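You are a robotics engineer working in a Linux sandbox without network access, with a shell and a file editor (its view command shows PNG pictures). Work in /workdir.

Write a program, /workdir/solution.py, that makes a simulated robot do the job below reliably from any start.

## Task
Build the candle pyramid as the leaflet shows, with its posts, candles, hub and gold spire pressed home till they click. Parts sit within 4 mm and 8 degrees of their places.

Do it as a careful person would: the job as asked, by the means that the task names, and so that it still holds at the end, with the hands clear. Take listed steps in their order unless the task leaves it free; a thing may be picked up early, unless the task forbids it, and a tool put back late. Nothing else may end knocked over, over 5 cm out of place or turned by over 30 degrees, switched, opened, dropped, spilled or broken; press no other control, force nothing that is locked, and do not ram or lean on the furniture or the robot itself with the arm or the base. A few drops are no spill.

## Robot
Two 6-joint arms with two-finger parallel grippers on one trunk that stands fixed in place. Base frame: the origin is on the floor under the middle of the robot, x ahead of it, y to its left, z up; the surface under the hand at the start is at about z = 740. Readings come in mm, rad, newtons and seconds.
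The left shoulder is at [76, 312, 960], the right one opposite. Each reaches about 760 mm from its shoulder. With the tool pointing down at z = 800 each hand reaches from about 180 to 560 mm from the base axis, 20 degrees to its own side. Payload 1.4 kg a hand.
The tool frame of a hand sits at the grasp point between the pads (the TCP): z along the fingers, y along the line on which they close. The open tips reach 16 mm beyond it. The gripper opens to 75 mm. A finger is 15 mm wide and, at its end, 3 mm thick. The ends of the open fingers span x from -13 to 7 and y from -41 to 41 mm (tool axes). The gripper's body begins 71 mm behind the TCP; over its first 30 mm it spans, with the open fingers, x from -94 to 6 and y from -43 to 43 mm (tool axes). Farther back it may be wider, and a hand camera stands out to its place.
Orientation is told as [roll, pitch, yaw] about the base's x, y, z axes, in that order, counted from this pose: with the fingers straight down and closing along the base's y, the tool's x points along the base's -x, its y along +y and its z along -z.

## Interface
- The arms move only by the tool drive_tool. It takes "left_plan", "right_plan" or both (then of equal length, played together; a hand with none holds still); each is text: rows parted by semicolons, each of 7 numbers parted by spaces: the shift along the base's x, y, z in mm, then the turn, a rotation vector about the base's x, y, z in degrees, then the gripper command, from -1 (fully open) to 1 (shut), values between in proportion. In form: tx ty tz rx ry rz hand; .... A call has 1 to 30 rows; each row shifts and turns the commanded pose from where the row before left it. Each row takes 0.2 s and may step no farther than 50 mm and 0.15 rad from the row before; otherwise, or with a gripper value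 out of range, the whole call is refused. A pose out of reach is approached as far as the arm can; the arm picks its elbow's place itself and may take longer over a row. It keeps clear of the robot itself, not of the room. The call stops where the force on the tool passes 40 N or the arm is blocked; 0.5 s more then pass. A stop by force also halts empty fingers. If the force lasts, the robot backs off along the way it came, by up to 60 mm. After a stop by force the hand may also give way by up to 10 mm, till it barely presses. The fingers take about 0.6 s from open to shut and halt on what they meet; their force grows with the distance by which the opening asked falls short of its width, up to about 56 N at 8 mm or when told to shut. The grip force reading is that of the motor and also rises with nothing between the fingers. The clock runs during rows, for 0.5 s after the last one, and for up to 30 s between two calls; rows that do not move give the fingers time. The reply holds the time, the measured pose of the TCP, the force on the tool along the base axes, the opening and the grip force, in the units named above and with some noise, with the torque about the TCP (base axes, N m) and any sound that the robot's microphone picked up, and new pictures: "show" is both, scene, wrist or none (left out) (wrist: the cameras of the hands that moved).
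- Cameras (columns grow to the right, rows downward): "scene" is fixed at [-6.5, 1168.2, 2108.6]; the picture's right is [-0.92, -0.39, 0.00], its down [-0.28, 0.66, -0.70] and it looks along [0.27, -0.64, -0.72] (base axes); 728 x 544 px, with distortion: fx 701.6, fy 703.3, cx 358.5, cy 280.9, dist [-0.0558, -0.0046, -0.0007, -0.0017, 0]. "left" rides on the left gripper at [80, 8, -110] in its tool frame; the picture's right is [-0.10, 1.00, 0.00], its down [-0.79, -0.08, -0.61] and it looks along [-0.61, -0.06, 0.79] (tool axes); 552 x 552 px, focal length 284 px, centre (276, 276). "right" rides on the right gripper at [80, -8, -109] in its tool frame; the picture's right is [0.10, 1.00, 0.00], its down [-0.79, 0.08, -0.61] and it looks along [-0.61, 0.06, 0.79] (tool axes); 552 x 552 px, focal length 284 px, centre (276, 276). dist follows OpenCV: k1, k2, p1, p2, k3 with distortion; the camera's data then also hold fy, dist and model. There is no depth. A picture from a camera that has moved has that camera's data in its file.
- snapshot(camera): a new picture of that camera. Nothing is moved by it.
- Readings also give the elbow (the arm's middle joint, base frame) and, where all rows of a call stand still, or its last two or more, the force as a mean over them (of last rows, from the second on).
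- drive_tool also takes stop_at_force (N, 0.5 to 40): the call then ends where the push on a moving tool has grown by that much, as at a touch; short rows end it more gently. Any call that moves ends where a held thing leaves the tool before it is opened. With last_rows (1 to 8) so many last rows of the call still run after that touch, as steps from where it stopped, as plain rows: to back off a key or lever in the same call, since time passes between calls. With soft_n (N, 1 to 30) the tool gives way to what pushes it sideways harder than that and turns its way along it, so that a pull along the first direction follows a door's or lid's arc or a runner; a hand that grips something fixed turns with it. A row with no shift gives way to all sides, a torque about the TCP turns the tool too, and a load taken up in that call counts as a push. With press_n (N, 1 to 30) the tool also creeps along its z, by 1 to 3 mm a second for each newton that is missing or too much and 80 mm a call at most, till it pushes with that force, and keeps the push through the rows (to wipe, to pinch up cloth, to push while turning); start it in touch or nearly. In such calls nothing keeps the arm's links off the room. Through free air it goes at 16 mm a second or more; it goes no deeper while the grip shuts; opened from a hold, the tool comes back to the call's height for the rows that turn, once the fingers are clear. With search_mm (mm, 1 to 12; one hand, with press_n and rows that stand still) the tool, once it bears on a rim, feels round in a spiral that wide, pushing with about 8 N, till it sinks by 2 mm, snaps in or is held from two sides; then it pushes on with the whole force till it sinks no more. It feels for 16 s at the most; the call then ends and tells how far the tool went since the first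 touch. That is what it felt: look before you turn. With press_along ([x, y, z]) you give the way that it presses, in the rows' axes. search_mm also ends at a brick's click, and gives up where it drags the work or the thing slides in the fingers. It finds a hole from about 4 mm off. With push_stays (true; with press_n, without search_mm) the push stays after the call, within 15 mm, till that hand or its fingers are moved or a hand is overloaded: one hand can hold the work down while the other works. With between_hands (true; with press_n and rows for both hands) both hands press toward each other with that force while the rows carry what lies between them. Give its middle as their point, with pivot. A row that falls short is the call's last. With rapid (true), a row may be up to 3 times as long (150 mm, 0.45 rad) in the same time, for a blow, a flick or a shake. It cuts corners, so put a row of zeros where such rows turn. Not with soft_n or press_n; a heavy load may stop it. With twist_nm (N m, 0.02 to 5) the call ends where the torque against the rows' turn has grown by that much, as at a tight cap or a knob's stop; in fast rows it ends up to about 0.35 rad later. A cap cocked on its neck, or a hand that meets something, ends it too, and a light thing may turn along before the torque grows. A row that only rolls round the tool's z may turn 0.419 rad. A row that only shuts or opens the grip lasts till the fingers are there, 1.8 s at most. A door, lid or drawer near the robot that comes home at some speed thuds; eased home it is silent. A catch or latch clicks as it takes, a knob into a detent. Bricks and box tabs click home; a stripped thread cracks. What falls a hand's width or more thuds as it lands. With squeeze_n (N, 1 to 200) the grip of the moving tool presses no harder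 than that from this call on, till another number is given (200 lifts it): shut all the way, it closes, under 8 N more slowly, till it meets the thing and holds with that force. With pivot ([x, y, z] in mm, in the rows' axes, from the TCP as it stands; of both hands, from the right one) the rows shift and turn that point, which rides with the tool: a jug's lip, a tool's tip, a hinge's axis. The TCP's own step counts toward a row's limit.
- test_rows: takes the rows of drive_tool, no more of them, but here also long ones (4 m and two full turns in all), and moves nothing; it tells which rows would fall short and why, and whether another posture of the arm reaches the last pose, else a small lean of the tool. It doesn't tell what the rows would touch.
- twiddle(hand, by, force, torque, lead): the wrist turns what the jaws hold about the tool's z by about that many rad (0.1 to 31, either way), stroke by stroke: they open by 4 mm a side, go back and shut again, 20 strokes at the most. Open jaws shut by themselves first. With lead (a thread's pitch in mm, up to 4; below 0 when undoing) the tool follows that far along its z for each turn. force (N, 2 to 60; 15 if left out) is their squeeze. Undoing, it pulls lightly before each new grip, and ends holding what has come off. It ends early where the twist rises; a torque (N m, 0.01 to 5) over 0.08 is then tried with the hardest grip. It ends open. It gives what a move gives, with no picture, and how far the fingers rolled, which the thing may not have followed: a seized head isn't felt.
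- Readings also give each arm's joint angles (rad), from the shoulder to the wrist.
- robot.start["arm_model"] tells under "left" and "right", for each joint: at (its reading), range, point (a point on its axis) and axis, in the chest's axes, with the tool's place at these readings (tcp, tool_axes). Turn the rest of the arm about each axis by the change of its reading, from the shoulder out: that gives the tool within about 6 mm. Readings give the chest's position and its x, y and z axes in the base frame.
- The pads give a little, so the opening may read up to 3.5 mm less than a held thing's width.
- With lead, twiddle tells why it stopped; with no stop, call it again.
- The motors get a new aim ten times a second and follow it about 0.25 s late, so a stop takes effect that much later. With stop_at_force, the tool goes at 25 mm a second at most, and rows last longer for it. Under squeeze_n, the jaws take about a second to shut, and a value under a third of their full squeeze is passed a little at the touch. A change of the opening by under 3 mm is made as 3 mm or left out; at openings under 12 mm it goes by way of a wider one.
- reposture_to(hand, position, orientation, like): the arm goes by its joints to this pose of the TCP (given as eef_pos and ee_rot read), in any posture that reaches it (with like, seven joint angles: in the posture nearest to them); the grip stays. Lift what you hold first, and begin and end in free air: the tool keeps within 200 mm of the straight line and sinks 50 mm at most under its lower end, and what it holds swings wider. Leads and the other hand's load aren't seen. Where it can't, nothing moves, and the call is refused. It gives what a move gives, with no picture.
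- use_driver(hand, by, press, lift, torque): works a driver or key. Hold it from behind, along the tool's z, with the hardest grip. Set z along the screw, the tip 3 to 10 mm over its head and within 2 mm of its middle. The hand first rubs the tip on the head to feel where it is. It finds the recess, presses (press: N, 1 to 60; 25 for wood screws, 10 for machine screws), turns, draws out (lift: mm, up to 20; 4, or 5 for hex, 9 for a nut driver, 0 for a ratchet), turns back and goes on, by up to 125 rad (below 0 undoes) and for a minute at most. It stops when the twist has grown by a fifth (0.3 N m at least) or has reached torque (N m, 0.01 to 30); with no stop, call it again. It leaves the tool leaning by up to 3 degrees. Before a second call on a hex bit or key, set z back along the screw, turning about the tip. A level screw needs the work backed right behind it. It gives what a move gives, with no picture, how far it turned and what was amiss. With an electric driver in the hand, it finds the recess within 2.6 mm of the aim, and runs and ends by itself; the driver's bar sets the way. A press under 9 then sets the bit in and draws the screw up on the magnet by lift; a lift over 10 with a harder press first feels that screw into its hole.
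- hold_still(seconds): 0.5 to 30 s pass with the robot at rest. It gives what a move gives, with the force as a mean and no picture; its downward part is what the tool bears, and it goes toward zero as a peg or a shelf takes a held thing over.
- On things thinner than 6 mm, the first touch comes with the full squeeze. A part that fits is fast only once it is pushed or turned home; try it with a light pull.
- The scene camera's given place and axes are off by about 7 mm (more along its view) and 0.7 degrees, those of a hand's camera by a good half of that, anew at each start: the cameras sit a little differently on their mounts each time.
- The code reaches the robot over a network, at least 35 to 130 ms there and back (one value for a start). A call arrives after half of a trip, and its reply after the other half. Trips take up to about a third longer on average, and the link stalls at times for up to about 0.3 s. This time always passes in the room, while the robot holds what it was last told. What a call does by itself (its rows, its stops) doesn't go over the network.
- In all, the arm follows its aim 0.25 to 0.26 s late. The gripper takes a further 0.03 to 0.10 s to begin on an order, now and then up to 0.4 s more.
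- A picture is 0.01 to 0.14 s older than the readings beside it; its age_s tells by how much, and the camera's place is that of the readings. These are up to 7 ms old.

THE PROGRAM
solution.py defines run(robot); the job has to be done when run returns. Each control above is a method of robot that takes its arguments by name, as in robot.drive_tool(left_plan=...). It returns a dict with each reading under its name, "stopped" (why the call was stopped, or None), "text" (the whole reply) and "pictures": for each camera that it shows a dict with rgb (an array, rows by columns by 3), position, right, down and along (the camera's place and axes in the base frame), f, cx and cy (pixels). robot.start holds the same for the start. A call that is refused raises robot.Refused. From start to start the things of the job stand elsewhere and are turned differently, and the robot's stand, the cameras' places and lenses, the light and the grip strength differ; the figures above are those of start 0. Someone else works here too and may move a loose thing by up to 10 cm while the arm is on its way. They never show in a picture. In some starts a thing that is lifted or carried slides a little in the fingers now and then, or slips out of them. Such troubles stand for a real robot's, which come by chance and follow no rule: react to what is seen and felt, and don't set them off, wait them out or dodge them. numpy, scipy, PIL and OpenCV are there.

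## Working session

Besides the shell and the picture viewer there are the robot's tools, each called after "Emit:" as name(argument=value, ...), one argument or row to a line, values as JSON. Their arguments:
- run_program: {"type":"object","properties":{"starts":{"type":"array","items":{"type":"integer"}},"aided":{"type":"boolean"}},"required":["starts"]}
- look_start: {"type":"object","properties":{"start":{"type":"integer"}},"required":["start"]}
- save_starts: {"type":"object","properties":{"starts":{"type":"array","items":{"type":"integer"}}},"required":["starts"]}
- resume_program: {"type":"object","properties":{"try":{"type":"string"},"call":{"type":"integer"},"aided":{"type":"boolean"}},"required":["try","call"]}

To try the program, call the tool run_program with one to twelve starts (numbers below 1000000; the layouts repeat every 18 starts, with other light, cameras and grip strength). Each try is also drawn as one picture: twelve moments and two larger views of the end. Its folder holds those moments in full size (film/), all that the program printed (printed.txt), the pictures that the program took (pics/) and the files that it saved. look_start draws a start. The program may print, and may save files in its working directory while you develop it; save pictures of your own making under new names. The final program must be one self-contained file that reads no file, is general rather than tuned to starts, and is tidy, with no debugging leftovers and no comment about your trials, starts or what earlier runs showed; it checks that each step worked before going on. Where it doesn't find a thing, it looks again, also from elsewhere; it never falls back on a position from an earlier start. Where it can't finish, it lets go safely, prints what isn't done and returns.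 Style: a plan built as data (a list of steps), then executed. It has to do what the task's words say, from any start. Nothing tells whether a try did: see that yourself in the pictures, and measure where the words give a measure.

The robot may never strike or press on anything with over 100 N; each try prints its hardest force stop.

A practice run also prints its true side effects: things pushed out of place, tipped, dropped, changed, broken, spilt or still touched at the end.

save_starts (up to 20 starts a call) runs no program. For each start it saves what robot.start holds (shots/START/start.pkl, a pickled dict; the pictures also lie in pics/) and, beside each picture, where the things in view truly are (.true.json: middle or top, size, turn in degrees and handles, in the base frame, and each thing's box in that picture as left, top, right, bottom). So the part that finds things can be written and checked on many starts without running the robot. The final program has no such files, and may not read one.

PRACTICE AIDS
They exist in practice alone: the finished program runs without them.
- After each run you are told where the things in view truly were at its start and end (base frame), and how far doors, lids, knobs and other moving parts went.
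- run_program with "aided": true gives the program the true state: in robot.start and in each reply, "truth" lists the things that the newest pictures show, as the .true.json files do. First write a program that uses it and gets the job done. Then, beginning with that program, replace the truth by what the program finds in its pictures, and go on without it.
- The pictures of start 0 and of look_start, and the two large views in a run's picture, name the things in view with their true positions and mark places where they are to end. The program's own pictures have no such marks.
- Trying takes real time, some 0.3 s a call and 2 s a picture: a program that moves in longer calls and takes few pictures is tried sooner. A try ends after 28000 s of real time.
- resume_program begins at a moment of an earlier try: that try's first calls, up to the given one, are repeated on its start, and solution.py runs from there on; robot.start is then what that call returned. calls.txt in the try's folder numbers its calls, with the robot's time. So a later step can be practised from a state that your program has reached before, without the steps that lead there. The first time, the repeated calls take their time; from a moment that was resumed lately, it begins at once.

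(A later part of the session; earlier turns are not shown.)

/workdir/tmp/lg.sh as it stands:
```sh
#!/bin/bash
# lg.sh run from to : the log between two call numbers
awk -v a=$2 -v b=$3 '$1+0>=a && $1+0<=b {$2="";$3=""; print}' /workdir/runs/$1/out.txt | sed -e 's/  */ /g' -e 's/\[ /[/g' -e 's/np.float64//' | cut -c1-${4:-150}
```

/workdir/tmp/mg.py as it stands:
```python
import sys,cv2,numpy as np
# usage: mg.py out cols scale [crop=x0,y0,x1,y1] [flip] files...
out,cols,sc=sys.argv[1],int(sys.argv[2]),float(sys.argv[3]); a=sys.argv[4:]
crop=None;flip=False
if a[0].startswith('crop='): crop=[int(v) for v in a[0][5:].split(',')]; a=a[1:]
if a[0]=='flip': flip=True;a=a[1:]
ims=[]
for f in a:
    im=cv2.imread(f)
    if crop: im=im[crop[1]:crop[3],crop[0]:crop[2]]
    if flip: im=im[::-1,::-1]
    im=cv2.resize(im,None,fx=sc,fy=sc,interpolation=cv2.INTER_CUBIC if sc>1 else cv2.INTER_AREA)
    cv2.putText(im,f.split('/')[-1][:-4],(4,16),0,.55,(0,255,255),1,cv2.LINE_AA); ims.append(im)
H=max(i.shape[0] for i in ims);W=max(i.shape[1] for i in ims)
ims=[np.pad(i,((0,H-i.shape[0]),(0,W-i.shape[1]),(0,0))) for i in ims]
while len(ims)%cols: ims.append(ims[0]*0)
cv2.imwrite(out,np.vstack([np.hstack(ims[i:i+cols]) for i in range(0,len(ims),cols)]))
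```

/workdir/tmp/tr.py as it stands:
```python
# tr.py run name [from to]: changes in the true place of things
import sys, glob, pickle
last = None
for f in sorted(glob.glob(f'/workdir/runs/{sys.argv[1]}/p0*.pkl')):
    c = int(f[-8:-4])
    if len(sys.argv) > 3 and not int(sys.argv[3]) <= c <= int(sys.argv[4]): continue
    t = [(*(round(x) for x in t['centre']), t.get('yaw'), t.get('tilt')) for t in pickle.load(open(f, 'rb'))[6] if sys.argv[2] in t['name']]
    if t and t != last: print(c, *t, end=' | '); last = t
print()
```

```bash
cd /workdir && tmp/lg.sh 017_start12 260 335 125 | grep -v "stops so far: .$" | head -90; python tmp/tr.py 017_start12 base 255 400
```

```text
260 CHECKPOINT before step 6 call 260 real 840 s
260 === STEP 6 fit the post
260 fit fit the post
260 pick left post <-10.5 1.8 69.3 p56 h-10>
260 take left post <-10.5 1.8 69.3 p56 h-10>
261 travel left <544.6 252.9 929.7 p55 h-3> [3.2 0.34 0.98] q3 2.03
262 look left post 0.85/76
263 line <544.6 253.3 841.0 p55 h-3> err [0.63 -1.03 -4.47] F [0.1 -0.4 0.8]
264 look left post 0.69/116
265 line <544.6 253.4 826.9 p55 h-3> err [-2.15 -0.54 -3.19] F [-0.2 -0.1 -0.4]
268 grip 0.00 gap 13.4 F [-0.33 0.01 1.11]
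269 line <544.0 253.6 856.4 p55 h-3> err [2.54 -0.48 -0.15] F [0.7 0.4 -1.6]
270 look left post 0.72/79 hand [50.59 -0.22 47.95]
270 seating
271 travel left <568.1 -32.9 861.4 p55 h-65> [2.84 -2.2 6.45] q3 1.33
272 look left post 0.76/77 base 0.80/78 OFF [4.65 0.43 39.01] tilt 0.9 hand [50.53 -0.23 47.93]
272 enter 9 11
274 look left post 0.75/76 base 0.81/78 OFF [-1.78 -1.34 12.4 ] tilt 0.2 hand [50.51 -0.2 47.95]
276 look left post 0.73/78 base 0.80/75 OFF [-2.25 -1.48 11.51] tilt 0.1 hand [50.5 -0.15 47.95]
278 look left post 0.73/74 base 0.81/78 OFF [-1.43 0.46 10.29] tilt 0.5 hand [50.5 -0.1 47.9]
279 line <567.3 -31.7 831.8 p55 h-65> err [0.63 -1.42 4.17] F [-1.2 0.6 1.7] OFF [0.41 -0.54 7.75] tilt 0.2
280 coax F [-1.6 0.1 1.2] OFF [-0.22 -0.17 2.87] tilt 0.4
281 line <567.4 -32.7 826.7 p56 h-65> err [0.47 -0.01 2.14] F [-1.2 -0.6 1.6] OFF [0.34 0.09 0.66] tilt 0.4
281 bottom_out
282 push 7 F [-0.2 0.1 9.4] gap 13.4 OFF [-1.12 -0.19 -2.55] tilt 0.6
283 push 12 F [-2.8 1.7 14.6] gap 13.4 OFF [-2.81 -0.53 -5.26] tilt 0.8
284 !! heard: snap / stops so far: 1 / stopped in row 3 (left hand): the arm was blocked; the commanded pose is now the measu
284 TROUBLE the left arm stopped short
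284 recover None
285 push 0.0 F [-0.7 0.3 -1.1] gap 13.3
286 line <567.0 -34.1 877.9 p56 h-64> err [-13.83 11.45 -39.45] F [-1.1 1.7 -6.5]
286 fit fit the post
286 seating
287 travel left <568.0 -32.3 861.2 p56 h-65> [-9.93 10.1 -23.29] q3 1.36
288 look left post 0.62/72 base 0.45/81 post 0.32/46 turnta 0.17/89 fir 0.24/61 fir 0.03/54 toadst 0.16/64 OFF [-15.87 6.8 8.
288 enter 9 11
290 look left post 0.70/72 base 0.82/83 OFF [-2.42 1.97 -0.12] tilt 2.1 hand [50.2 0.43 48.08]
292 look left post 0.66/69 base 0.61/91 OFF [-4.37 2.82 0.16] tilt 2.4 hand [50.01 0.66 48.09]
294 look left post 0.68/65 base 0.60/94 OFF [-3.9 2.01 -0.14] tilt 1.4 hand [49.97 0.83 48.09]
296 mend base ((0.8137822012328669), 92) <501.9 -56.9 740.1 p0 h21>
296 look left post 0.73/58 base 0.81/92 OFF [-1.44 0.72 -0.48] tilt 0.6 hand [49.98 0.96 48.15]
297 line <559.3 -22.6 826.8 p54 h-63> err [-0.6 -0.77 0.64] F [-0.4 -0.1 -2.4] OFF [-1.29 -0.33 -0.84] tilt 0.5
297 bottom_out
298 push 7 F [-1.9 1. 7.7] gap 13.4 OFF [-3.01 -0.2 -4.11] tilt 0.7
299 push 12 F [-3.5 0.7 11.3] gap 13.4 OFF [-5.23 0.14 -6.8 ] tilt 1.2
300 !! stops so far: 2 / stopped in row 3 (left hand): the arm was blocked; the commanded pose is now the measured one
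300 TROUBLE the left arm stopped short
300 recover None
301 push 0.0 F [0.2 -0.7 -1.2] gap 13.4
302 line <558.8 -23.0 877.3 p54 h-64> err [-18.63 11.71 -38.81] F [0.5 0.1 -6.4]
302 fit fit the post
302 seating
303 travel left <558.7 -24.2 861.2 p54 h-58> [-7.05 10.19 -26.7 ] q3 1.49
304 mend base ((0.5244756539355767), 106) <499.3 -62.5 740.1 p0 h31>
304 look left post 0.72/68 base 0.52/106 OFF [-4.1 3.23 0.26] tilt 1.8 hand [49.82 0.94 48.38]
304 enter 9 11
306 mend base ((0.7803973224286838), 106) <498.0 -65.5 740.1 p0 h42>
306 look left post 0.72/69 base 0.78/106 OFF [-2.26 0.61 -0.32] tilt 1.5 hand [49.59 0.98 48.46]
307 line <540.7 -12.8 826.8 p52 h-47> err [-0.32 0.03 0.63] F [-0.3 0.7 -2.7] OFF [-2.62 0.43 -0.88] tilt 1.6
307 bottom_out
308 push 7 F [-3. 1.7 5.7] gap 13.4 OFF [-8.07 1.42 -6.03] tilt 2.9
309 push 12 F [-3.7 1.3 11.4] gap 13.4 OFF [-11.25 1.37 -8.72] tilt 3.7
310 push 16 F [-4.8 3.7 14.6] gap 13.5 OFF [-14.4 1.41 -11.06] tilt 4.6
311 push 20 F [-7.8 5. 20.1] gap 13.5 OFF [-15.32 1.95 -13.05] tilt 5.0
312 !! stops so far: 3 / stopped in row 3 (left hand): the arm was blocked; the commanded pose is now the measured one
312 TROUBLE the left arm stopped short
312 recover None
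313 push 0.0 F [-1.3 0.6 -0.3] gap 13.5
314 line <535.9 -10.9 873.8 p50 h-50> err [-22.76 14.14 -33.9 ] F [0.2 0.7 -6.3]
314 fit fit the post
314 seating
315 travel left <539.5 -14.8 861.1 p53 h-37> [-11.85 6.29 -25.42] q3 1.66
316 locate base True <504.4 -83.3 740.2 p0 h59>
316 mend base ((0.4740210879854466), 128) <503.9 -84.2 740.2 p0 h58>
316 look left post 0.61/70 base 0.47/128 OFF [-10.64 3.05 1.55] tilt 3.8 hand [49.21 1.26 48.67]
316 enter 9 11
318 look left post 0.62/72 base 0.75/59 OFF [30.67 -15.94 46.98] tilt 7.1 hand [48.82 1. 49.14]
320 look left post 0.63/75 base 0.83/56 OFF [15.81 -8.35 26.36] tilt 4.7 hand [48.44 0.87 49.32]
322 look left post 0.62/74 base 0.81/76 OFF [7.54 -3.98 17.87] tilt 2.6 hand [48.14 0.78 49.52]
324 look left post 0.65/74 base 0.79/79 OFF [3.9 -2.21 15.32] tilt 1.9 hand [47.86 0.68 49.56]
325 line <529.1 -21.8 831.2 p52 h-20> err [2.08 -2.27 6.57] F [-0.6 1.6 3.6] OFF [8.16 -3.03 10.26] tilt 2.8
326 coax F [-1.2 1. 0.1] OFF [8.27 -3.15 10.74] tilt 2.9
328 look left post 0.69/76 base 0.80/78 OFF [4.65 -4.08 14.06] tilt 1.5 hand [47.65 0.61 49.67]
330 look left post 0.73/70 base 0.81/78 OFF [0.13 -2.04 10.83] tilt 0.7 hand [47.52 0.59 49.77]
332 look left post 0.72/73 base 0.81/77 OFF [-0.25 -2.15 11.63] tilt 0.5 hand [47.44 0.57 49.84]
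334 look left post 0.73/69 base 0.80/83 OFF [-0.31 -1.36 12.28] tilt 0.3 hand [47.37 0.55 49.93]
335 line <526.4 -18.7 831.4 p50 h-21> err [2.41 -1.84 7.22] F [-0.2 0.6 3. ] OFF [4. -1.48 10.88] tilt 1.3
259 (508, -61, 772, -75.0, 0) | 288 (496, -50, 781, -73.0, 4) | 290 (504, -50, 772, -75.0, 0) | 292 (499, -49, 772, -73.0, 0) | 294 (498, -50, 772, -71.0, 0) | 296 (496, -51, 773, -68.0, 1) | 304 (495, -53, 778, -59.0, 3) | 306 (494, -61, 779, -48.0, 4) | 316 (497, -70, 780, -32.0, 2) | 318 (497, -72, 772, -31.0, 0) | 
```

```bash
cd /workdir && tmp/lg.sh 017_start5 321 345 125 | head -40; tmp/lg.sh 017_start5 394 405 170 | head -20; tmp/lg.sh 017_start12 44 146 100 | grep -E "pick|turn_rotor|stroke|best_spin [^0]|relay|let_go|seating"
```

```text
321 CHECKPOINT before step 11 call 321 real 1274 s
321 === STEP 11 fit the crown plate
321 fit fit the crown plate
321 pick right crown plate <-25.7 44.5 19.6 p30 h-60>
321 take right crown plate <-25.7 44.5 19.6 p30 h-60>
322 travel left <285.0 330.0 1000.0 p14 h0> [0.78 0.19 2.97] q3 1.93
323 travel right <468.6 -235.9 804.5 p29 h-45> [3.61 0.05 3.22] q3 1.86
324 look right crown 0.84/122 base 0.77/38
325 line <468.3 -236.8 773.5 p29 h-45> err [0.96 -0.57 -0.12] F [0.3 0.3 0.8]
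326 look right crown 0.80/87 base 0.78/31
327 line <468.1 -237.0 759.5 p29 h-45> err [0.52 -1.94 -0.04] F [-0.8 -0.5 0.5]
330 grip 0.00 gap 0.0 F [-1.7 0.02 3.85]
330 TROUBLE the fingers missed the crown plate
330 recover crown plate
331 push 0.0 F [1.1 2. 2.9] gap 0.0
332 grip 30 gap 29.9 F [0.4 0.55 0.29]
333 line <469.1 -236.8 812.7 p30 h-44> err [-1.07 -0.52 -4.59] F [0. -0.4 -0.5]
334 travel right <417.2 -270.1 935.4 p17 h3> [1. -1.14 -3. ] q3 1.74
335 mend crown plate ((0.865236814225817), 114) <529.6 -296.0 739.9 p0 h12>
335 look right base 0.84/101
335 search
335 fit fit the crown plate
335 pick right crown plate <36.6 0.0 19.2 p37 h0>
335 take right crown plate <36.6 0.0 19.2 p37 h0>
336 travel right <565.3 -288.0 804.1 p37 h12> [-1.87 -2.95 -1.59] q3 1.71
337 look right crown 0.82/127
338 line <565.0 -288.1 773.1 p37 h12> err [1.25 -2.07 -0.3 ] F [-0.3 -0.2 0.6]
339 look right crown 0.81/149
340 line <565.0 -288.1 759.1 p37 h12> err [1.83 -1.82 -0.56] F [0.3 -0.3 0.6]
344 grip 0.00 gap 31.8 F [-0.44 -0.4 1.25]
345 line <567.3 -289.1 809.7 p37 h12> err [-3.9 1.25 -8.81] F [0.3 -0.7 -1.4]
394 CHECKPOINT before step 13 call 394 real 1581 s
394 === STEP 13 fit the vane
394 fit fit the vane
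394 turn_rotor -2.58
394 pick right vane <-2.4 0.0 20.2 p37 h0>
394 take right vane <-2.4 0.0 20.2 p37 h0>
395 travel right <295.5 -394.7 829.4 p35 h5> [0.25 -4.31 0.61] q3 2.70
396 look right vane 0.75/60 base 0.78/51
397 !! right hand out of reach, approached as far as the arm can: row 1 (row 1: the arm would meet the robot's body; short by 4.0 mm and 0.017 rad)
397 TROUBLE the right arm stopped short
397 recover None
398 push 0.0 F [0.1 -0.4 0.3] gap 24.0
399 line <295.8 -399.2 878.8 p36 h5> err [1.05 0.94 0.86] F [0.3 -0.6 -2.2]
399 fit fit the vane
399 turn_rotor -2.58
399 pick right vane <-2.4 0.0 20.2 p37 h0>
399 take right vane <-2.4 0.0 20.2 p37 h0>
400 travel right <295.2 -394.7 829.5 p35 h5> [2.55 -1.05 1.37] q3 2.70
401 look right vane 0.74/58 base 0.80/51
402 !! right hand out of reach, approached as far as the arm can: row 3 (row 3: the arm would meet the robot's body; short by 7.0 mm and 0.0 rad)
44 turn_rotor 0.09
44 stroke_plan (0.54 left <-5.7 4.8 101.0 p44 h-40> turntable 0.79)
56 best_spin 5
56 stroke_plan (0.27 left <-3.7 6.4 101.0 p44 h-59> turntable -0.08)
67 stroke_plan (0.27 left <-3.7 6.4 101.0 p44 h-59> turntable 0.09)
78 best_spin -20
78 stroke_plan (0.30 left <-4.8 5.7 101.0 p44 h-50> turntable 0.36)
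89 best_spin 10
89 stroke_plan (0.27 left <-3.7 6.4 101.0 p44 h-59> turntable -0.14)
100 best_spin 5
100 stroke_plan (0.29 left <-2.5 7.0 101.0 p44 h-69> turntable -0.30)
112 stroke_plan (0.27 left <-3.7 6.4 101.0 p44 h-59> turntable 0.06)
123 pick right toadstool <-3.7 -6.4 33.0 p44 h59>
132 seating
141 let_go right turntable
146 turn_rotor 1.12
146 stroke_plan (0.40 right <-5.1 1.9 101.7 p37 h-20> turntable 1.05)
```

```bash
cd /workdir && tmp/lg.sh 017_start12 518 551 135 | grep -v "stops so" | head -44; python tmp/tr.py 017_start12 crown 518 560; python tmp/mg.py tmp/m.jpg 3 0.5 runs/017_start5/v0326.jpg $(ls runs/017_start12/v05[23]*.jpg | sed -n '2,3p')
```

```text
518 CHECKPOINT before step 11 call 518 real 2021 s
518 === STEP 11 fit the crown plate
518 fit fit the crown plate
518 pick right crown plate <-25.7 -44.5 19.6 p29 h59>
518 take right crown plate <-25.7 -44.5 19.6 p29 h59>
519 travel left <285.0 330.0 1000.0 p14 h0> [-5.54 3.89 -1.95] q3 1.99
520 travel right <515.2 -349.9 804.5 p30 h63> [4.23 -3.4 1.87] q3 1.40
521 look right crown 0.79/138 base 0.77/122
522 line <514.8 -350.6 773.5 p30 h63> err [4.25 -1.72 2.05] F [0.1 0.6 0.7]
523 look right crown 0.79/104 base 0.70/100
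524 line <514.8 -350.8 759.5 p30 h63> err [1.62 -0.96 1.11] F [0.5 0. -0.1]
527 grip 0.00 gap 29.8 F [-0.25 -0.01 0.83]
528 line <515.9 -350.8 807.9 p29 h63> err [-3.87 0.76 -8.97] F [0. 0.5 -1.3]
529 look right crown 0.75/66 base 0.76/103 hand [-37.63 0.77 40.55]
529 seating
530 travel right <444.2 -72.2 952.6 p30 h-2> [-2.8 -3.52 -9.84] q3 1.45
531 look right crown 0.69/78 base 0.77/158 OFF [-3.95 0.28 38.71] tilt 2.6 hand [-37.79 0.62 40.83]
531 enter 27 11
533 look right crown 0.49/76 base 0.77/155 OFF [-1.98 -0.93 25.94] tilt 0.2 hand [-37.94 0.72 41.09]
535 mend crown plate ((0.6085075917239935), 65) <503.8 -73.6 925.7 p11 h-60>
535 look right crown 0.61/65 base 0.77/149 OFF [6.15 -2.4 39.68] tilt 11.1 hand [-45.43 2.15 37.8 ]
537 mend crown plate ((0.6071007146651821), 59) <495.6 -77.7 918.6 p6 h-62>
537 look right crown 0.61/59 base 0.76/174 OFF [-2.76 -2.26 32.59] tilt 6.7 hand [-47.82 0.39 31.16]
539 look right crown 0.57/52 base 0.73/174 OFF [0.29 -0.1 28.14] tilt 0.2 hand [-47.87 0.48 30.88]
540 line <443.4 -72.3 925.8 p14 h-1> err [-0.52 0.7 0.12] F [1.8 1.5 2. ] OFF [0.21 0.85 21.64] tilt 0.2
541 line <442.9 -71.6 916.8 p14 h-1> err [-0.15 0.11 6.52] F [1.6 0.7 4.9] OFF [0.3 0.99 19.49] tilt 0.8
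541 enter 11 6
543 mend crown plate ((0.7333417358014316), 48) <499.1 -74.9 915.2 p12 h-59>
543 look right crown 0.73/48 base 0.74/174 OFF [2.11 -1.06 29.2 ] tilt 12.6 hand [-52.66 0.61 22.1 ]
545 TROUBLE the right arm did not get there
545 recover None
546 push 0.0 F [-4.1 -2.6 -2.1] gap 29.2
547 line <395.8 -100.1 947.6 p4 h-2> err [18.44 8.86 -8.82] F [3.8 3.3 -1.2]
547 fit fit the crown plate
547 TROUBLE the crown plate lies badly in the fingers
547 recover None
548 push 0.0 F [2. 1.3 -1.1] gap 29.1
549 line <405.6 -96.5 988.6 p9 h-1> err [-2.16 -1.23 -4.11] F [0. 0.1 -1.4]
549 fit fit the crown plate
549 TROUBLE the crown plate lies badly in the fingers
549 recover None
550 push 0.0 F [-0.9 0.2 -1.6] gap 29.1
551 line <360.4 -123.5 1014.0 p8 h-2> err [-3.31 -5.52 -8.64] F [1.6 1.6 0.1]
551 fit fit the crown plate
521 (556, -301, 745, -86.0, 0) | 529 (556, -294, 784, -85.0, 2) | 531 (508, -89, 928, -151.0, 2) | 533 (510, -89, 920, -151.0, 4) | 535 (513, -88, 934, -152.0, 12) | 537 (506, -90, 925, -152.0, 9) | 539 (509, -87, 920, -151.0, 3) | 543 (508, -87, 923, -150.0, 15) | 
```

View /workdir/tmp/m.jpg

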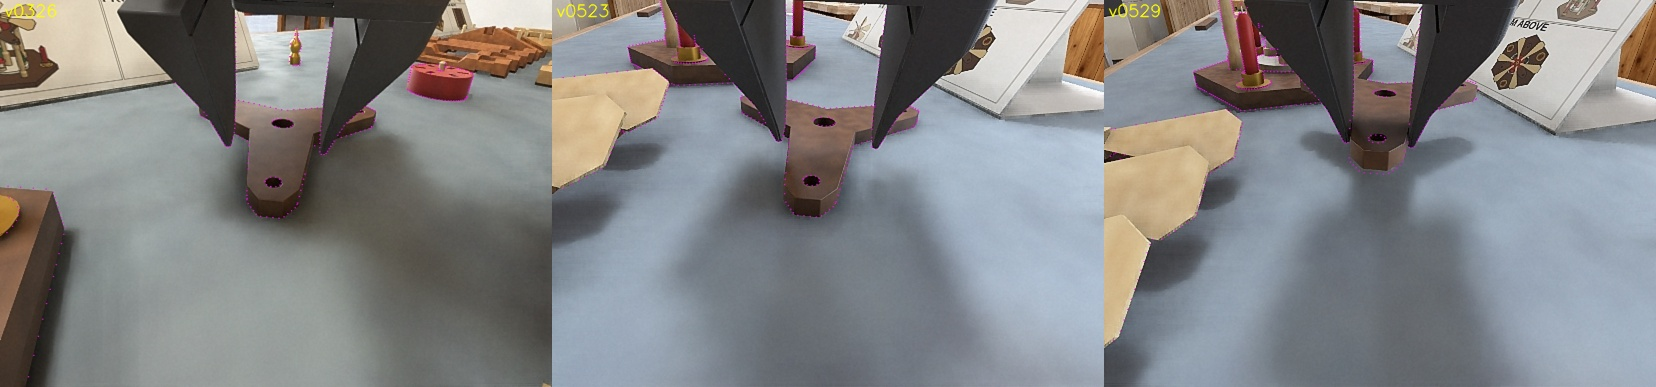

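```bash
cd /workdir && for s in 0 3 9; do awk '/STEP 11/,/STEP 12/' runs/017_start$s/out.txt | grep -E "pick|grip 0|OFF|misfit" | sed -e 's/^ *[0-9]* *[0-9]* *[0-9]* *//' -e 's/  */ /g' -e 's/<[^>]*> err/err/' -e 's/base [0-9./]*//' | cut -c1-100; done
```

```text
pick right crown plate <-24.5 -42.4 19.8 p21 h59>
grip 0.00 gap 32.5 F [-0.52 0.36 1.44]
look right crown 0.79/64  OFF [-3.11 -0. 49.6 ] tilt 0.3 hand [-38.14 0.01 35.57]
look right crown 0.71/58  OFF [-1.55 -2.34 27.94] tilt 0.3 hand [-38.06 0.02 35.48]
look right crown 0.73/63  OFF [-1.75 -1.56 27.07] tilt 0.2 hand [-37.97 0.01 35.49]
look right crown 0.78/60  OFF [-1.71 -0.05 26.86] tilt 0.3 hand [-37.91 -0. 35.45]
line err [-0.53 -0.06 -0.34] F [0.4 0.3 0.5] OFF [-2.2 0.19 21.16] tilt 0.3
line err [0.18 0.45 0.76] F [0.2 0.6 0.1] OFF [-1.66 0.42 13.5 ] tilt 0.3
look right crown 0.73/55  OFF [-1.07 -0.38 13.2 ] tilt 0.1 hand [-37.84 0.01 35.4 ]
line err [0.68 0.59 3.63] F [-0.1 -0.1 1.2] OFF [-0.08 -0.25 9.34] tilt 0.3
coax F [-0.2 0.1 -0.1] OFF [-0.52 -1.33 1.32] tilt 0.3
line err [0.08 0.02 1.42] F [-0.8 -1.1 0.8] OFF [-0.47 -1.29 -0.04] tilt 0.3
push 3 F [-0.7 0.2 3.7] gap 32.5 OFF [-1.31 -2.67 -1.27] tilt 0.5
misfit 1.04 mm 0.3 deg
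pick right crown plate <36.6 0.0 19.2 p37 h0>
grip 0.00 gap 33.4 F [0.24 0.15 0.63]
look right crown 0.71/135  OFF [-1.66 3.42 42.27] tilt 0.8 hand [40.79 0.03 -7.03]
look right crown 0.70/134  OFF [-1.47 -2.81 27.94] tilt 0.1 hand [40.78 -0. -6.94]
look right crown 0.70/130  OFF [-1.59 -1.21 27.07] tilt 0.2 hand [40.8 0. -6.91]
look right crown 0.73/134  OFF [-0.96 -0.12 27.47] tilt 0.2 hand [40.81 -0. -6.86]
line err [-0.98 -0.39 -0.88] F [-0.6 0.8 -1.3] OFF [-2.01 0.14 20.66] tilt 0.1
line err [-0.6 -0.41 -1.44] F [0.5 1.2 0.9] OFF [-2.74 0.14 11.07] tilt 0.1
look right crown 0.68/123  OFF [-1.55 -0.3 12.91] tilt 0.2 hand [40.85 -0.02 -6.83]
line err [0.2 0.86 0.7 ] F [-0.4 0.6 -0.1] OFF [-0.84 0.28 6.12] tilt 0.4
line err [0.42 0.02 0.58] F [-0.2 0.6 1.9] OFF [-0.52 0.08 -0.84] tilt 0.3
push 3 F [1.5 1.7 5.9] gap 33.4 OFF [-1.19 -0.44 -1.25] tilt 0.1
misfit 1.07 mm 0.5 deg
pick right crown plate <-24.5 -42.4 19.8 p21 h59>
grip 0.00 gap 32.5 F [-0.76 -0.3 0.51]
look right crown 0.82/58  OFF [-4.2 0.71 46.74] tilt 1.0 hand [-36.73 0.05 36.36]
look right crown 0.78/59  OFF [-2.3 -2.73 29.17] tilt 0.4 hand [-36.6 0.11 36.34]
look right crown 0.78/60  OFF [-1.58 -0.43 28.18] tilt 0.3 hand [-36.47 0.08 36.38]
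line err [-0.01 0.42 3.16] F [ 0.4 -0.1 0.8] OFF [-1.32 -0.05 24.75] tilt 0.2
coax F [-0.2 -0.4 -0.2] OFF [-5.22 -0.3 14.36] tilt 1.4
line err [ 1.1 0.92 -1.78] F [-0.2 0. 0.9] OFF [-3.66 -0.19 10.96] tilt 1.1
look right crown 0.78/52  OFF [-1.51 -0.47 12.57] tilt 0.3 hand [-36.67 0.08 36.15]
line err [-1.13 -0.35 -0.83] F [-0.6 -0.3 0.9] OFF [-2.65 -0.12 4.66] tilt 0.3
line err [ 0.19 -0.06 1.45] F [0.3 0.1 2.4] OFF [-2.44 -0.28 0.15] tilt 0.5
push 3 F [0.2 0.2 6.4] gap 32.5 OFF [-3.19 -1.16 -0.76] tilt 0.3
misfit 2.27 mm 0.5 deg
```

```bash
cd /workdir && wc -l src/*.py && cat mk.sh && cat src/00_head.py src/10_solid.py src/15_colours.py src/20_shapes.py
```

```text
  101 src/00_head.py
  100 src/10_solid.py
   19 src/15_colours.py
  102 src/20_shapes.py
  147 src/30_view.py
  111 src/40_arm.py
  205 src/50_world.py
   58 src/55_find.py
  152 src/60_sight.py
  185 src/65_moves.py
   79 src/70_grips.py
   91 src/75_seat.py
  302 src/80_build.py
   29 src/90_plan.py
   27 src/95_run.py
 1708 total
#!/bin/bash
# mk.sh N : development build that does N steps
cd /workdir; cat src/*.py tmp/dev.py > solution.py; echo "STEPS = ${1:-99}" >> solution.py; python -m py_compile solution.py; rm -rf __pycache__
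"""Builds the candle pyramid of the leaflet with two arms.

Every part is a small solid model that is fitted to the edges in the hand cameras' pictures. One
Kalman filter holds the places of all parts and the errors of both arms. The job is the list PLAN:
each step finds its part, picks it, sets it in its seat and checks that it sits.
Lengths are in mm, angles in rad unless a name says otherwise, poses are 4 x 4 matrices.
"""
from contextlib import suppress
from functools import cache

import cv2
import numpy as np
from scipy.linalg import block_diag
from scipy.spatial import ConvexHull, cKDTree

TABLE = 740.0
UP = np.array([0.0, 0.0, 1.0])
DEG = np.pi / 180
HANDS = ("left", "right")
OTHER_HAND = {"left": "right", "right": "left"}


# ---------------------------------------------------------------- poses

def turn(vector):
    return cv2.Rodrigues(np.asarray(vector, float))[0]


def turn_vector(R):
    skew = np.array([R[2, 1] - R[1, 2], R[0, 2] - R[2, 0], R[1, 0] - R[0, 1]]) / 2
    sine, cosine = np.linalg.norm(skew), (np.trace(R) - 1) / 2
    if sine < 1e-6:
        return skew if cosine > 0 else cv2.Rodrigues(np.array(R))[0].ravel()
    return skew * np.arctan2(sine, cosine) / sine


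def pose(position=(0, 0, 0), R=None):
    T = np.eye(4)
    T[:3, 3] = position
    if R is not None:
        T[:3, :3] = R
    return T


def at(x, y, z, yaw=0.0):
    return pose((x, y, z), turn(UP * yaw))


def inverse(T):
    return pose(-T[:3, :3].T @ T[:3, 3], T[:3, :3].T)


def carry(T, points):
    return np.asarray(points, float) @ T[:3, :3].T + T[:3, 3]


def shifted(T, shift):
    return pose(T[:3, 3] + shift, T[:3, :3])


def nudge(six):
    """The pose of a small shift (first three) and turn (last three)."""
    return pose(six[:3], turn(six[3:]))


def gap_between(A, B):
    """Shift and turn from pose A to pose B, in the base frame's axes."""
    return np.r_[B[:3, 3] - A[:3, 3], turn_vector(B[:3, :3] @ A[:3, :3].T)]


def moved(T, six):
    return pose(T[:3, 3] + six[:3], turn(six[3:]) @ T[:3, :3])


def adjoint(T):
    """Takes a small shift and turn, told in the frame T, to the frame that T is told in."""
    R = T[:3, :3]
    return np.block([[R, np.cross(T[:3, 3], R.T).T], [np.zeros((3, 3)), R]])


def tool_at(position, pitch, yaw=0.0, roll=0.0):
    """A tool pose; with no pitch the fingers point down, with a negative one forward."""
    return pose(position, turn(UP * yaw) @ turn((0, pitch, 0)) @ turn((roll, 0, 0)) @ np.diag([-1.0, 1.0, -1.0]))


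def heading(T):
    return np.arctan2(T[1, 0], T[0, 0])


def wrap(angle, period=2 * np.pi):
    return (angle + period / 2) % period - period / 2


def ring(radius, count, first=0.0):
    angles = first + 2 * np.pi * np.arange(count) / count
    return radius * np.c_[np.cos(angles), np.sin(angles)]


def unit(vectors):
    return vectors / np.maximum(np.linalg.norm(vectors, axis=-1, keepdims=True), 1e-9)


# ---------------------------------------------------------------- solid models

ROOM, CLOTH, WALNUT, CHERRY, MAPLE, BRASS, RED, GREEN, WHITE, HOLE, STEEL, GRIPPER = range(12)
FACES = 26


class Solid:
    """Convex pieces that rays are cast at, with points along the edges that may show in a picture."""

    def __init__(self):
        self.planes, self.corners, self.materials = [], [], []
        self.points, self.tangents, self.cones, self.skin = [], [], [], []

    def piece(self, material, corners):
        corners = np.asarray(corners, float)
        hull = ConvexHull(corners)
        planes = np.unique(hull.equations.round(5), axis=0)
        self.skin += list(corners[hull.simplices])
        self.planes.append(planes[np.arange(FACES) % len(planes)])
        low, high = corners.min(0), corners.max(0)
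        self.corners.append([np.where([k & 1, k & 2, k & 4], high, low) for k in range(8)])
        self.materials.append(material)
        return self

    def line(self, a, b):
        a, b = np.asarray(a, float), np.asarray(b, float)
        length = np.linalg.norm(b - a)
        count = int(max(2, round(length / (2.5 if length < 40 else 5))))
        self.points += [a + (b - a) * (k + 0.5) / count for k in range(count)]
        self.tangents += [(b - a) / length] * count

    def slab(self, material, bottom, top):
        """A convex body between two like outlines."""
        self.piece(material, np.vstack([bottom, top]))
        for k in range(len(bottom)):
            self.line(bottom[k - 1], bottom[k])
            self.line(top[k - 1], top[k])
            if np.linalg.norm(np.subtract(top[k], bottom[k])) > 4:
                self.line(bottom[k], top[k])
        return self

    def prism(self, material, outline, low, high, place=np.eye(4)):
        bottom, top = (carry(place, np.c_[outline, [z] * len(outline)]) for z in (low, high))
        return self.slab(material, bottom, top)

    def block(self, material, x, y, z, place=np.eye(4)):
        outline = [(x[0], y[0]), (x[1], y[0]), (x[1], y[1]), (x[0], y[1])]
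        return self.prism(material, outline, z[0], z[1], place)

    def lathe(self, material, profile, centre=(0, 0)):
        """A turned body; the profile lists (height, radius) from below."""
        middle = np.r_[centre, 0.0]
        for (z0, r0), (z1, r1) in zip(profile, profile[1:]):
            if z1 <= z0:
                continue
            sides = 24 if max(r0, r1) > 14 else 12
            rims = [np.c_[ring(r * (1 + 3.3 / sides ** 2), sides), [z] * sides] for z, r in ((z0, r0), (z1, r1))]
            self.piece(material, np.vstack(rims) + middle)
            count = int(max(1, round((z1 - z0) / 2.5)))
            if z1 - z0 > 1.4:
                self.cones += [(*centre, z0 + (z1 - z0) * s, r0 + (r1 - r0) * s, (r1 - r0) / (z1 - z0))
                               for s in (np.arange(count) + 0.5) / count]
        for z, r in profile:
            around = ring(1.0, int(np.clip(2.4 * r, 10, 64)))
            self.points += list(middle + np.c_[r * around, [z] * len(around)])
            self.tangents += list(np.c_[-around[:, 1], around[:, 0], 0 * around[:, 0]])
        return self

    def hole(self, radius, height, centre=(0, 0)):
        return self.lathe(HOLE, [(height - 0.1, radius), (height + 0.05, radius)], centre)

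    def done(self, grain=3.0):
        """Packs the lists, and covers the surface with points about a grain apart."""
        for name in ("planes", "corners", "materials", "points", "tangents", "cones"):
            setattr(self, name, np.array(getattr(self, name)))
        skin = []
        for a, b, c in self.skin:
            count = int(max(np.linalg.norm([b - a, c - b, a - c], axis=1)) / grain * 1.5) + 1
            high, low = np.tril_indices(count + 1)
            skin.append(a + np.outer(high / count, b - a) + np.outer(low / count, c - b))
        skin = np.vstack(skin)
        self.skin = skin[np.unique((skin // grain) @ (1, 1e3, 1e6), return_index=True)[1]]
        return self

    def edges(self, eye):
        """Points and directions of the sharp edges and of the outlines as seen from the eye."""
        if not len(self.cones):
            return self.points, self.tangents
        x, y, z, r, slope = self.cones.T
        toward = np.arctan2(eye[1] - y, eye[0] - x)
        cosine = (r + slope * (eye[2] - z)) / np.hypot(eye[0] - x, eye[1] - y)
        points, tangents = [self.points], [self.tangents]
        for side in (1, -1):
            angle = toward + side * np.arccos(np.clip(cosine, -1, 1))
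            c, s, shows = np.cos(angle), np.sin(angle), np.abs(cosine) < 1
            points.append(np.c_[x + r * c, y + r * s, z][shows])
            tangents.append(unit(np.c_[slope * c, slope * s, np.ones_like(c)])[shows])
        return np.vstack(points), np.vstack(tangents)



# For each material: weight, mean and spread of its usual (redness, yellowness, brightness) in light and shade.
COLOURS = {
    ROOM: [(0.6, (0.04, 0.02, -0.3), (0.08, 0.08, 0.6)), (0.4, (0.25, 0.27, -0.2), (0.25, 0.25, 0.6))],
    CLOTH: [(0.9, (0.0, 0.0, -0.05), (0.03, 0.035, 0.27)), (0.12, (0.2, 0.2, -0.2), (0.35, 0.35, 0.7))],
    WALNUT: [(0.5, (0.31, 0.22, -0.35), (0.05, 0.06, 0.2)), (0.45, (0.37, 0.29, -0.8), (0.06, 0.07, 0.45)),
             (0.08, (0.13, 0.07, 0.0), (0.07, 0.06, 0.35))],
    CHERRY: [(0.6, (0.44, 0.38, -0.25), (0.05, 0.07, 0.2)), (0.4, (0.52, 0.5, -0.9), (0.07, 0.09, 0.35))],
    MAPLE: [(0.5, (0.16, 0.28, 0.19), (0.05, 0.06, 0.18)), (0.45, (0.28, 0.39, -0.35), (0.06, 0.07, 0.27)),
            (0.05, (0.08, 0.12, 0.45), (0.05, 0.06, 0.15))],
    BRASS: [(0.55, (0.35, 0.81, -0.4), (0.1, 0.2, 0.38)), (0.45, (0.59, 1.44, -1.2), (0.11, 0.26, 0.35))],
    RED: [(0.5, (0.85, 0.09, -0.6), (0.24, 0.06, 0.4)), (0.5, (1.23, 0.17, -1.04), (0.1, 0.08, 0.26))],
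    GREEN: [(1.0, (-0.42, 0.48, -0.89), (0.08, 0.09, 0.27))],
    WHITE: [(0.75, (0.07, 0.05, 0.39), (0.03, 0.04, 0.15)), (0.25, (0.09, 0.1, -0.2), (0.04, 0.05, 0.3))],
    HOLE: [(0.7, (0.4, 0.3, -1.75), (0.18, 0.18, 0.45)), (0.3, (1.38, 0.12, -2.0), (0.25, 0.1, 0.35))],
    STEEL: [(0.5, (0.12, 0.08, -0.2), (0.08, 0.08, 0.45)), (0.5, (0.37, 0.35, -0.86), (0.08, 0.13, 0.25))],
    GRIPPER: [(0.65, (0.09, 0.06, -1.04), (0.05, 0.05, 0.28)), (0.35, (0.06, 0.03, -0.4), (0.04, 0.05, 0.5))],
}


# ---------------------------------------------------------------- the kit

BASE_TOP, WASHER_TOP, DISC_TOP, POST_TOP, SHAFT_TOP, HUB_TOP = 19.6, 22.8, 7.6, 126.2, 149.7, 23.6
HOLES, CUPS, PEGS = ring(66.2, 3), ring(88.0, 3, 60 * DEG), ring(31.0, 3, 60 * DEG)
SLOT = 20.0


def base_solid():
    solid = Solid().prism(WALNUT, ring(115, 6), 0, BASE_TOP)
    for hole, cup in zip(HOLES, CUPS):
        solid.hole(4.1, BASE_TOP, hole)
        solid.lathe(BRASS, [(BASE_TOP, 16.3), (21.2, 16.3), (21.2, 10.3), (32.5, 10.3)], cup)
    return solid.lathe(BRASS, [(BASE_TOP, 8), (WASHER_TOP, 8)]).lathe(STEEL, [(WASHER_TOP, 2.5), (62, 2.5), (64, 1)])


def turntable_solid():
    solid = Solid().lathe(WHITE, [(0, 46), (DISC_TOP, 46)])
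    for peg in PEGS:
        solid.lathe(MAPLE, [(DISC_TOP, 2.3), (13.7, 2.3), (14.7, 1.3)], peg)
    return solid.lathe(MAPLE, [(DISC_TOP, 8.9), (51.5, 8.9), (57.8, 6.1), (SHAFT_TOP, 6.1), (SHAFT_TOP, 3.9),
                               (161, 3.9), (162, 2.9)])


def crown_solid():
    solid = Solid()
    outline = [(0, 0), (11.7, -20.2), (69.7, -11.7), (78.2, -5.4), (78.2, 5.4), (69.7, 11.7), (11.7, 20.2)]
    for k, hole in enumerate(HOLES):
        solid.prism(WALNUT, outline, 0, 10, at(0, 0, 0, k * 120 * DEG)).hole(3.8, 10, hole)
    return solid.hole(7.4, 10)


def hub_solid():
    solid = Solid().lathe(RED, [(0, 28.6), (HUB_TOP, 28.6)]).lathe(MAPLE, [(HUB_TOP, 2.9), (31, 2.9), (32, 1.9)])
    for k in range(6):
        solid.block(HOLE, (SLOT - 5.2, SLOT + 5.2), (-2.7, 2.7), (HUB_TOP - 0.1, HUB_TOP + 0.05), at(0, 0, 0, k * 60 * DEG))
    return solid


def vane_solid():
    blade = [(16, -6.5), (73.4, -21.1), (84.8, -12.2), (84.8, 12.2), (73.4, 21.1), (16, 6.5)]
    solid = Solid().block(MAPLE, (-5, 16), (-5, 5), (0, 15.6)).block(MAPLE, (-5, 5), (-2.25, 2.25), (-16.5, 0))
    return solid.prism(MAPLE, blade, -1, 1, pose((0, 0, 10.2), turn((35 * DEG, 0, 0))))


def finger_solid(side):
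    """A finger, by its cross sections: place along the tool, far and near edge, inner and outer face."""
    sections = [(16, -3.7, 6.5, 0, 2.8), (4, -14.8, 6.5, 0, 4.9), (-12, -29.2, 7, 0.8, 7.5), (-32, -46.7, 7, 1.9, 16),
                (-48, -52, 6.5, 1.5, 20), (-60, -94, 7, 2, 24), (-68, -94, 7, 2, 24)]
    rims = [np.array([(far, inner, z), (near, inner, z), (near, outer, z),
                      (far, inner + max(2, (outer - inner) * (0.6 if z > -50 else 1)), z)]) * (1, side, 1)
            for z, far, near, inner, outer in sections]
    solid = Solid()
    for k, pair in enumerate(zip(rims, rims[1:])):
        solid.slab(GRIPPER, *pair) if k < 3 else solid.piece(GRIPPER, np.vstack(pair))
    return solid


FINGERS = [finger_solid(side).done(4) for side in (1, -1)]
PALM = Solid().block(GRIPPER, (-80, 7), (-43, 43), (-88, -62)).lathe(GRIPPER, [(-260, 36), (-88, 30)], (-44, 0)).done(9)
CAMERA = Solid().block(GRIPPER, (66, 108), (-24, 24), (-142, -98)).block(GRIPPER, (0, 70), (-14, 14), (-142, -112)).done(8)


class Kind:
    """A kind of thing.

    period: the turn about its axis after which it looks the same (0: any turn)
    holds: where the fingertips may lie on it, as (forward, height), the best first
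    width: across the fingers; headings: from how many sides it can be gripped
    rims: at which heights over its seat it may catch on its way down; click: whether it is pressed home
    """

    def __init__(self, name, solid, period=0.0, holds=(), width=0.0, headings=36, rims=(0.0,), click=False):
        self.name, self.solid, self.period = name, solid.done(), period * DEG
        self.holds, self.width, self.headings, self.rims, self.click = holds, width, headings, rims, click
        self.foot = UP * self.solid.skin[:, 2].min()


BASE = Kind("base", base_solid(), 120)
POST_RACK = Kind("post rack", Solid().block(CHERRY, (-51.9, 51.9), (-80, 80), (0, 17.9)), 360)
VANE_RACK = Kind("vane rack", Solid().block(CHERRY, (-22.1, 46.3), (-137.7, 137.7), (0, 22.9)), 360)
TURNTABLE = Kind("turntable", turntable_solid(), 120, [(0, 85), (0, 100), (0, 120)], 12, rims=[42])
FIR = Kind("fir", Solid().lathe(MAPLE, [(0, 10.1), (9.8, 10.1)]).lathe(
    GREEN, [(9.8, 11.9), (22.8, 7.1), (22.8, 10.1), (35.8, 5), (35.8, 7.7), (54, 0.6)]), 0, [(0, 4.5)], 24, rims=[7])
TOADSTOOL = Kind("toadstool", Solid().lathe(MAPLE, [(0, 10.1), (9.6, 10.1)]).lathe(WHITE, [(9.6, 7), (27.6, 5.6)]).lathe(
    RED, [(27.6, 12.5), (32.6, 11.3), (37.7, 7.8), (41, 1)]), 0, [(0, 17)], 25, rims=[7])
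POST = Kind("post", Solid().lathe(MAPLE, [
    (-9, 2.9), (-8, 3.9), (0, 3.9), (0, 9), (16.7, 9), (23.3, 6.2), (49, 7.6), (99, 6.1), (108.7, 7.4), (POST_TOP, 7.4),
    (POST_TOP, 3), (136, 3), (137, 2)]), 0, [(0, 55), (0, 72), (0, 102)], 15, rims=[9], click=True)
CANDLE = Kind("candle", Solid().lathe(RED, [(0, 6.8), (63.7, 6.8), (70, 3)]).lathe(STEEL, [(70, 0.7), (78, 0.7)]), 0, [(0, 32), (0, 44)], 13.6,
              rims=[11], click=True)
CROWN = Kind("crown plate", crown_solid(), 120, [(42, 2.5), (-48, 2.5)], 32, 3, rims=[27, 11])
HUB = Kind("hub", hub_solid(), 60, [(0, 5)], 57, rims=[12], click=True)
VANE = Kind("vane", vane_solid(), 360, [(6, 3.5)], 10, 1, rims=[16.5])
SPIRE = Kind("spire", Solid().lathe(BRASS, [
    (0, 7.6), (10.4, 7.6), (15, 4.4), (22, 7.6), (27.7, 7.9), (32.2, 5.2), (34.6, 2.9), (48.7, 1)]), 0, [(0, 19)], 15.6,
    rims=[8], click=True)

RACKS = {POST_RACK: [(POST, at(30, y, 17.9)) for y in (-55, 0, 55)] + [(CANDLE, at(-30, y, 6)) for y in (-55, 0, 55)],
         VANE_RACK: [(VANE, at(-4.2, 46 * k - 115, 23.6)) for k in range(6)]}
LOOSE = [BASE, VANE_RACK, POST_RACK, CROWN, TURNTABLE, HUB, FIR, FIR, TOADSTOOL, SPIRE]
```

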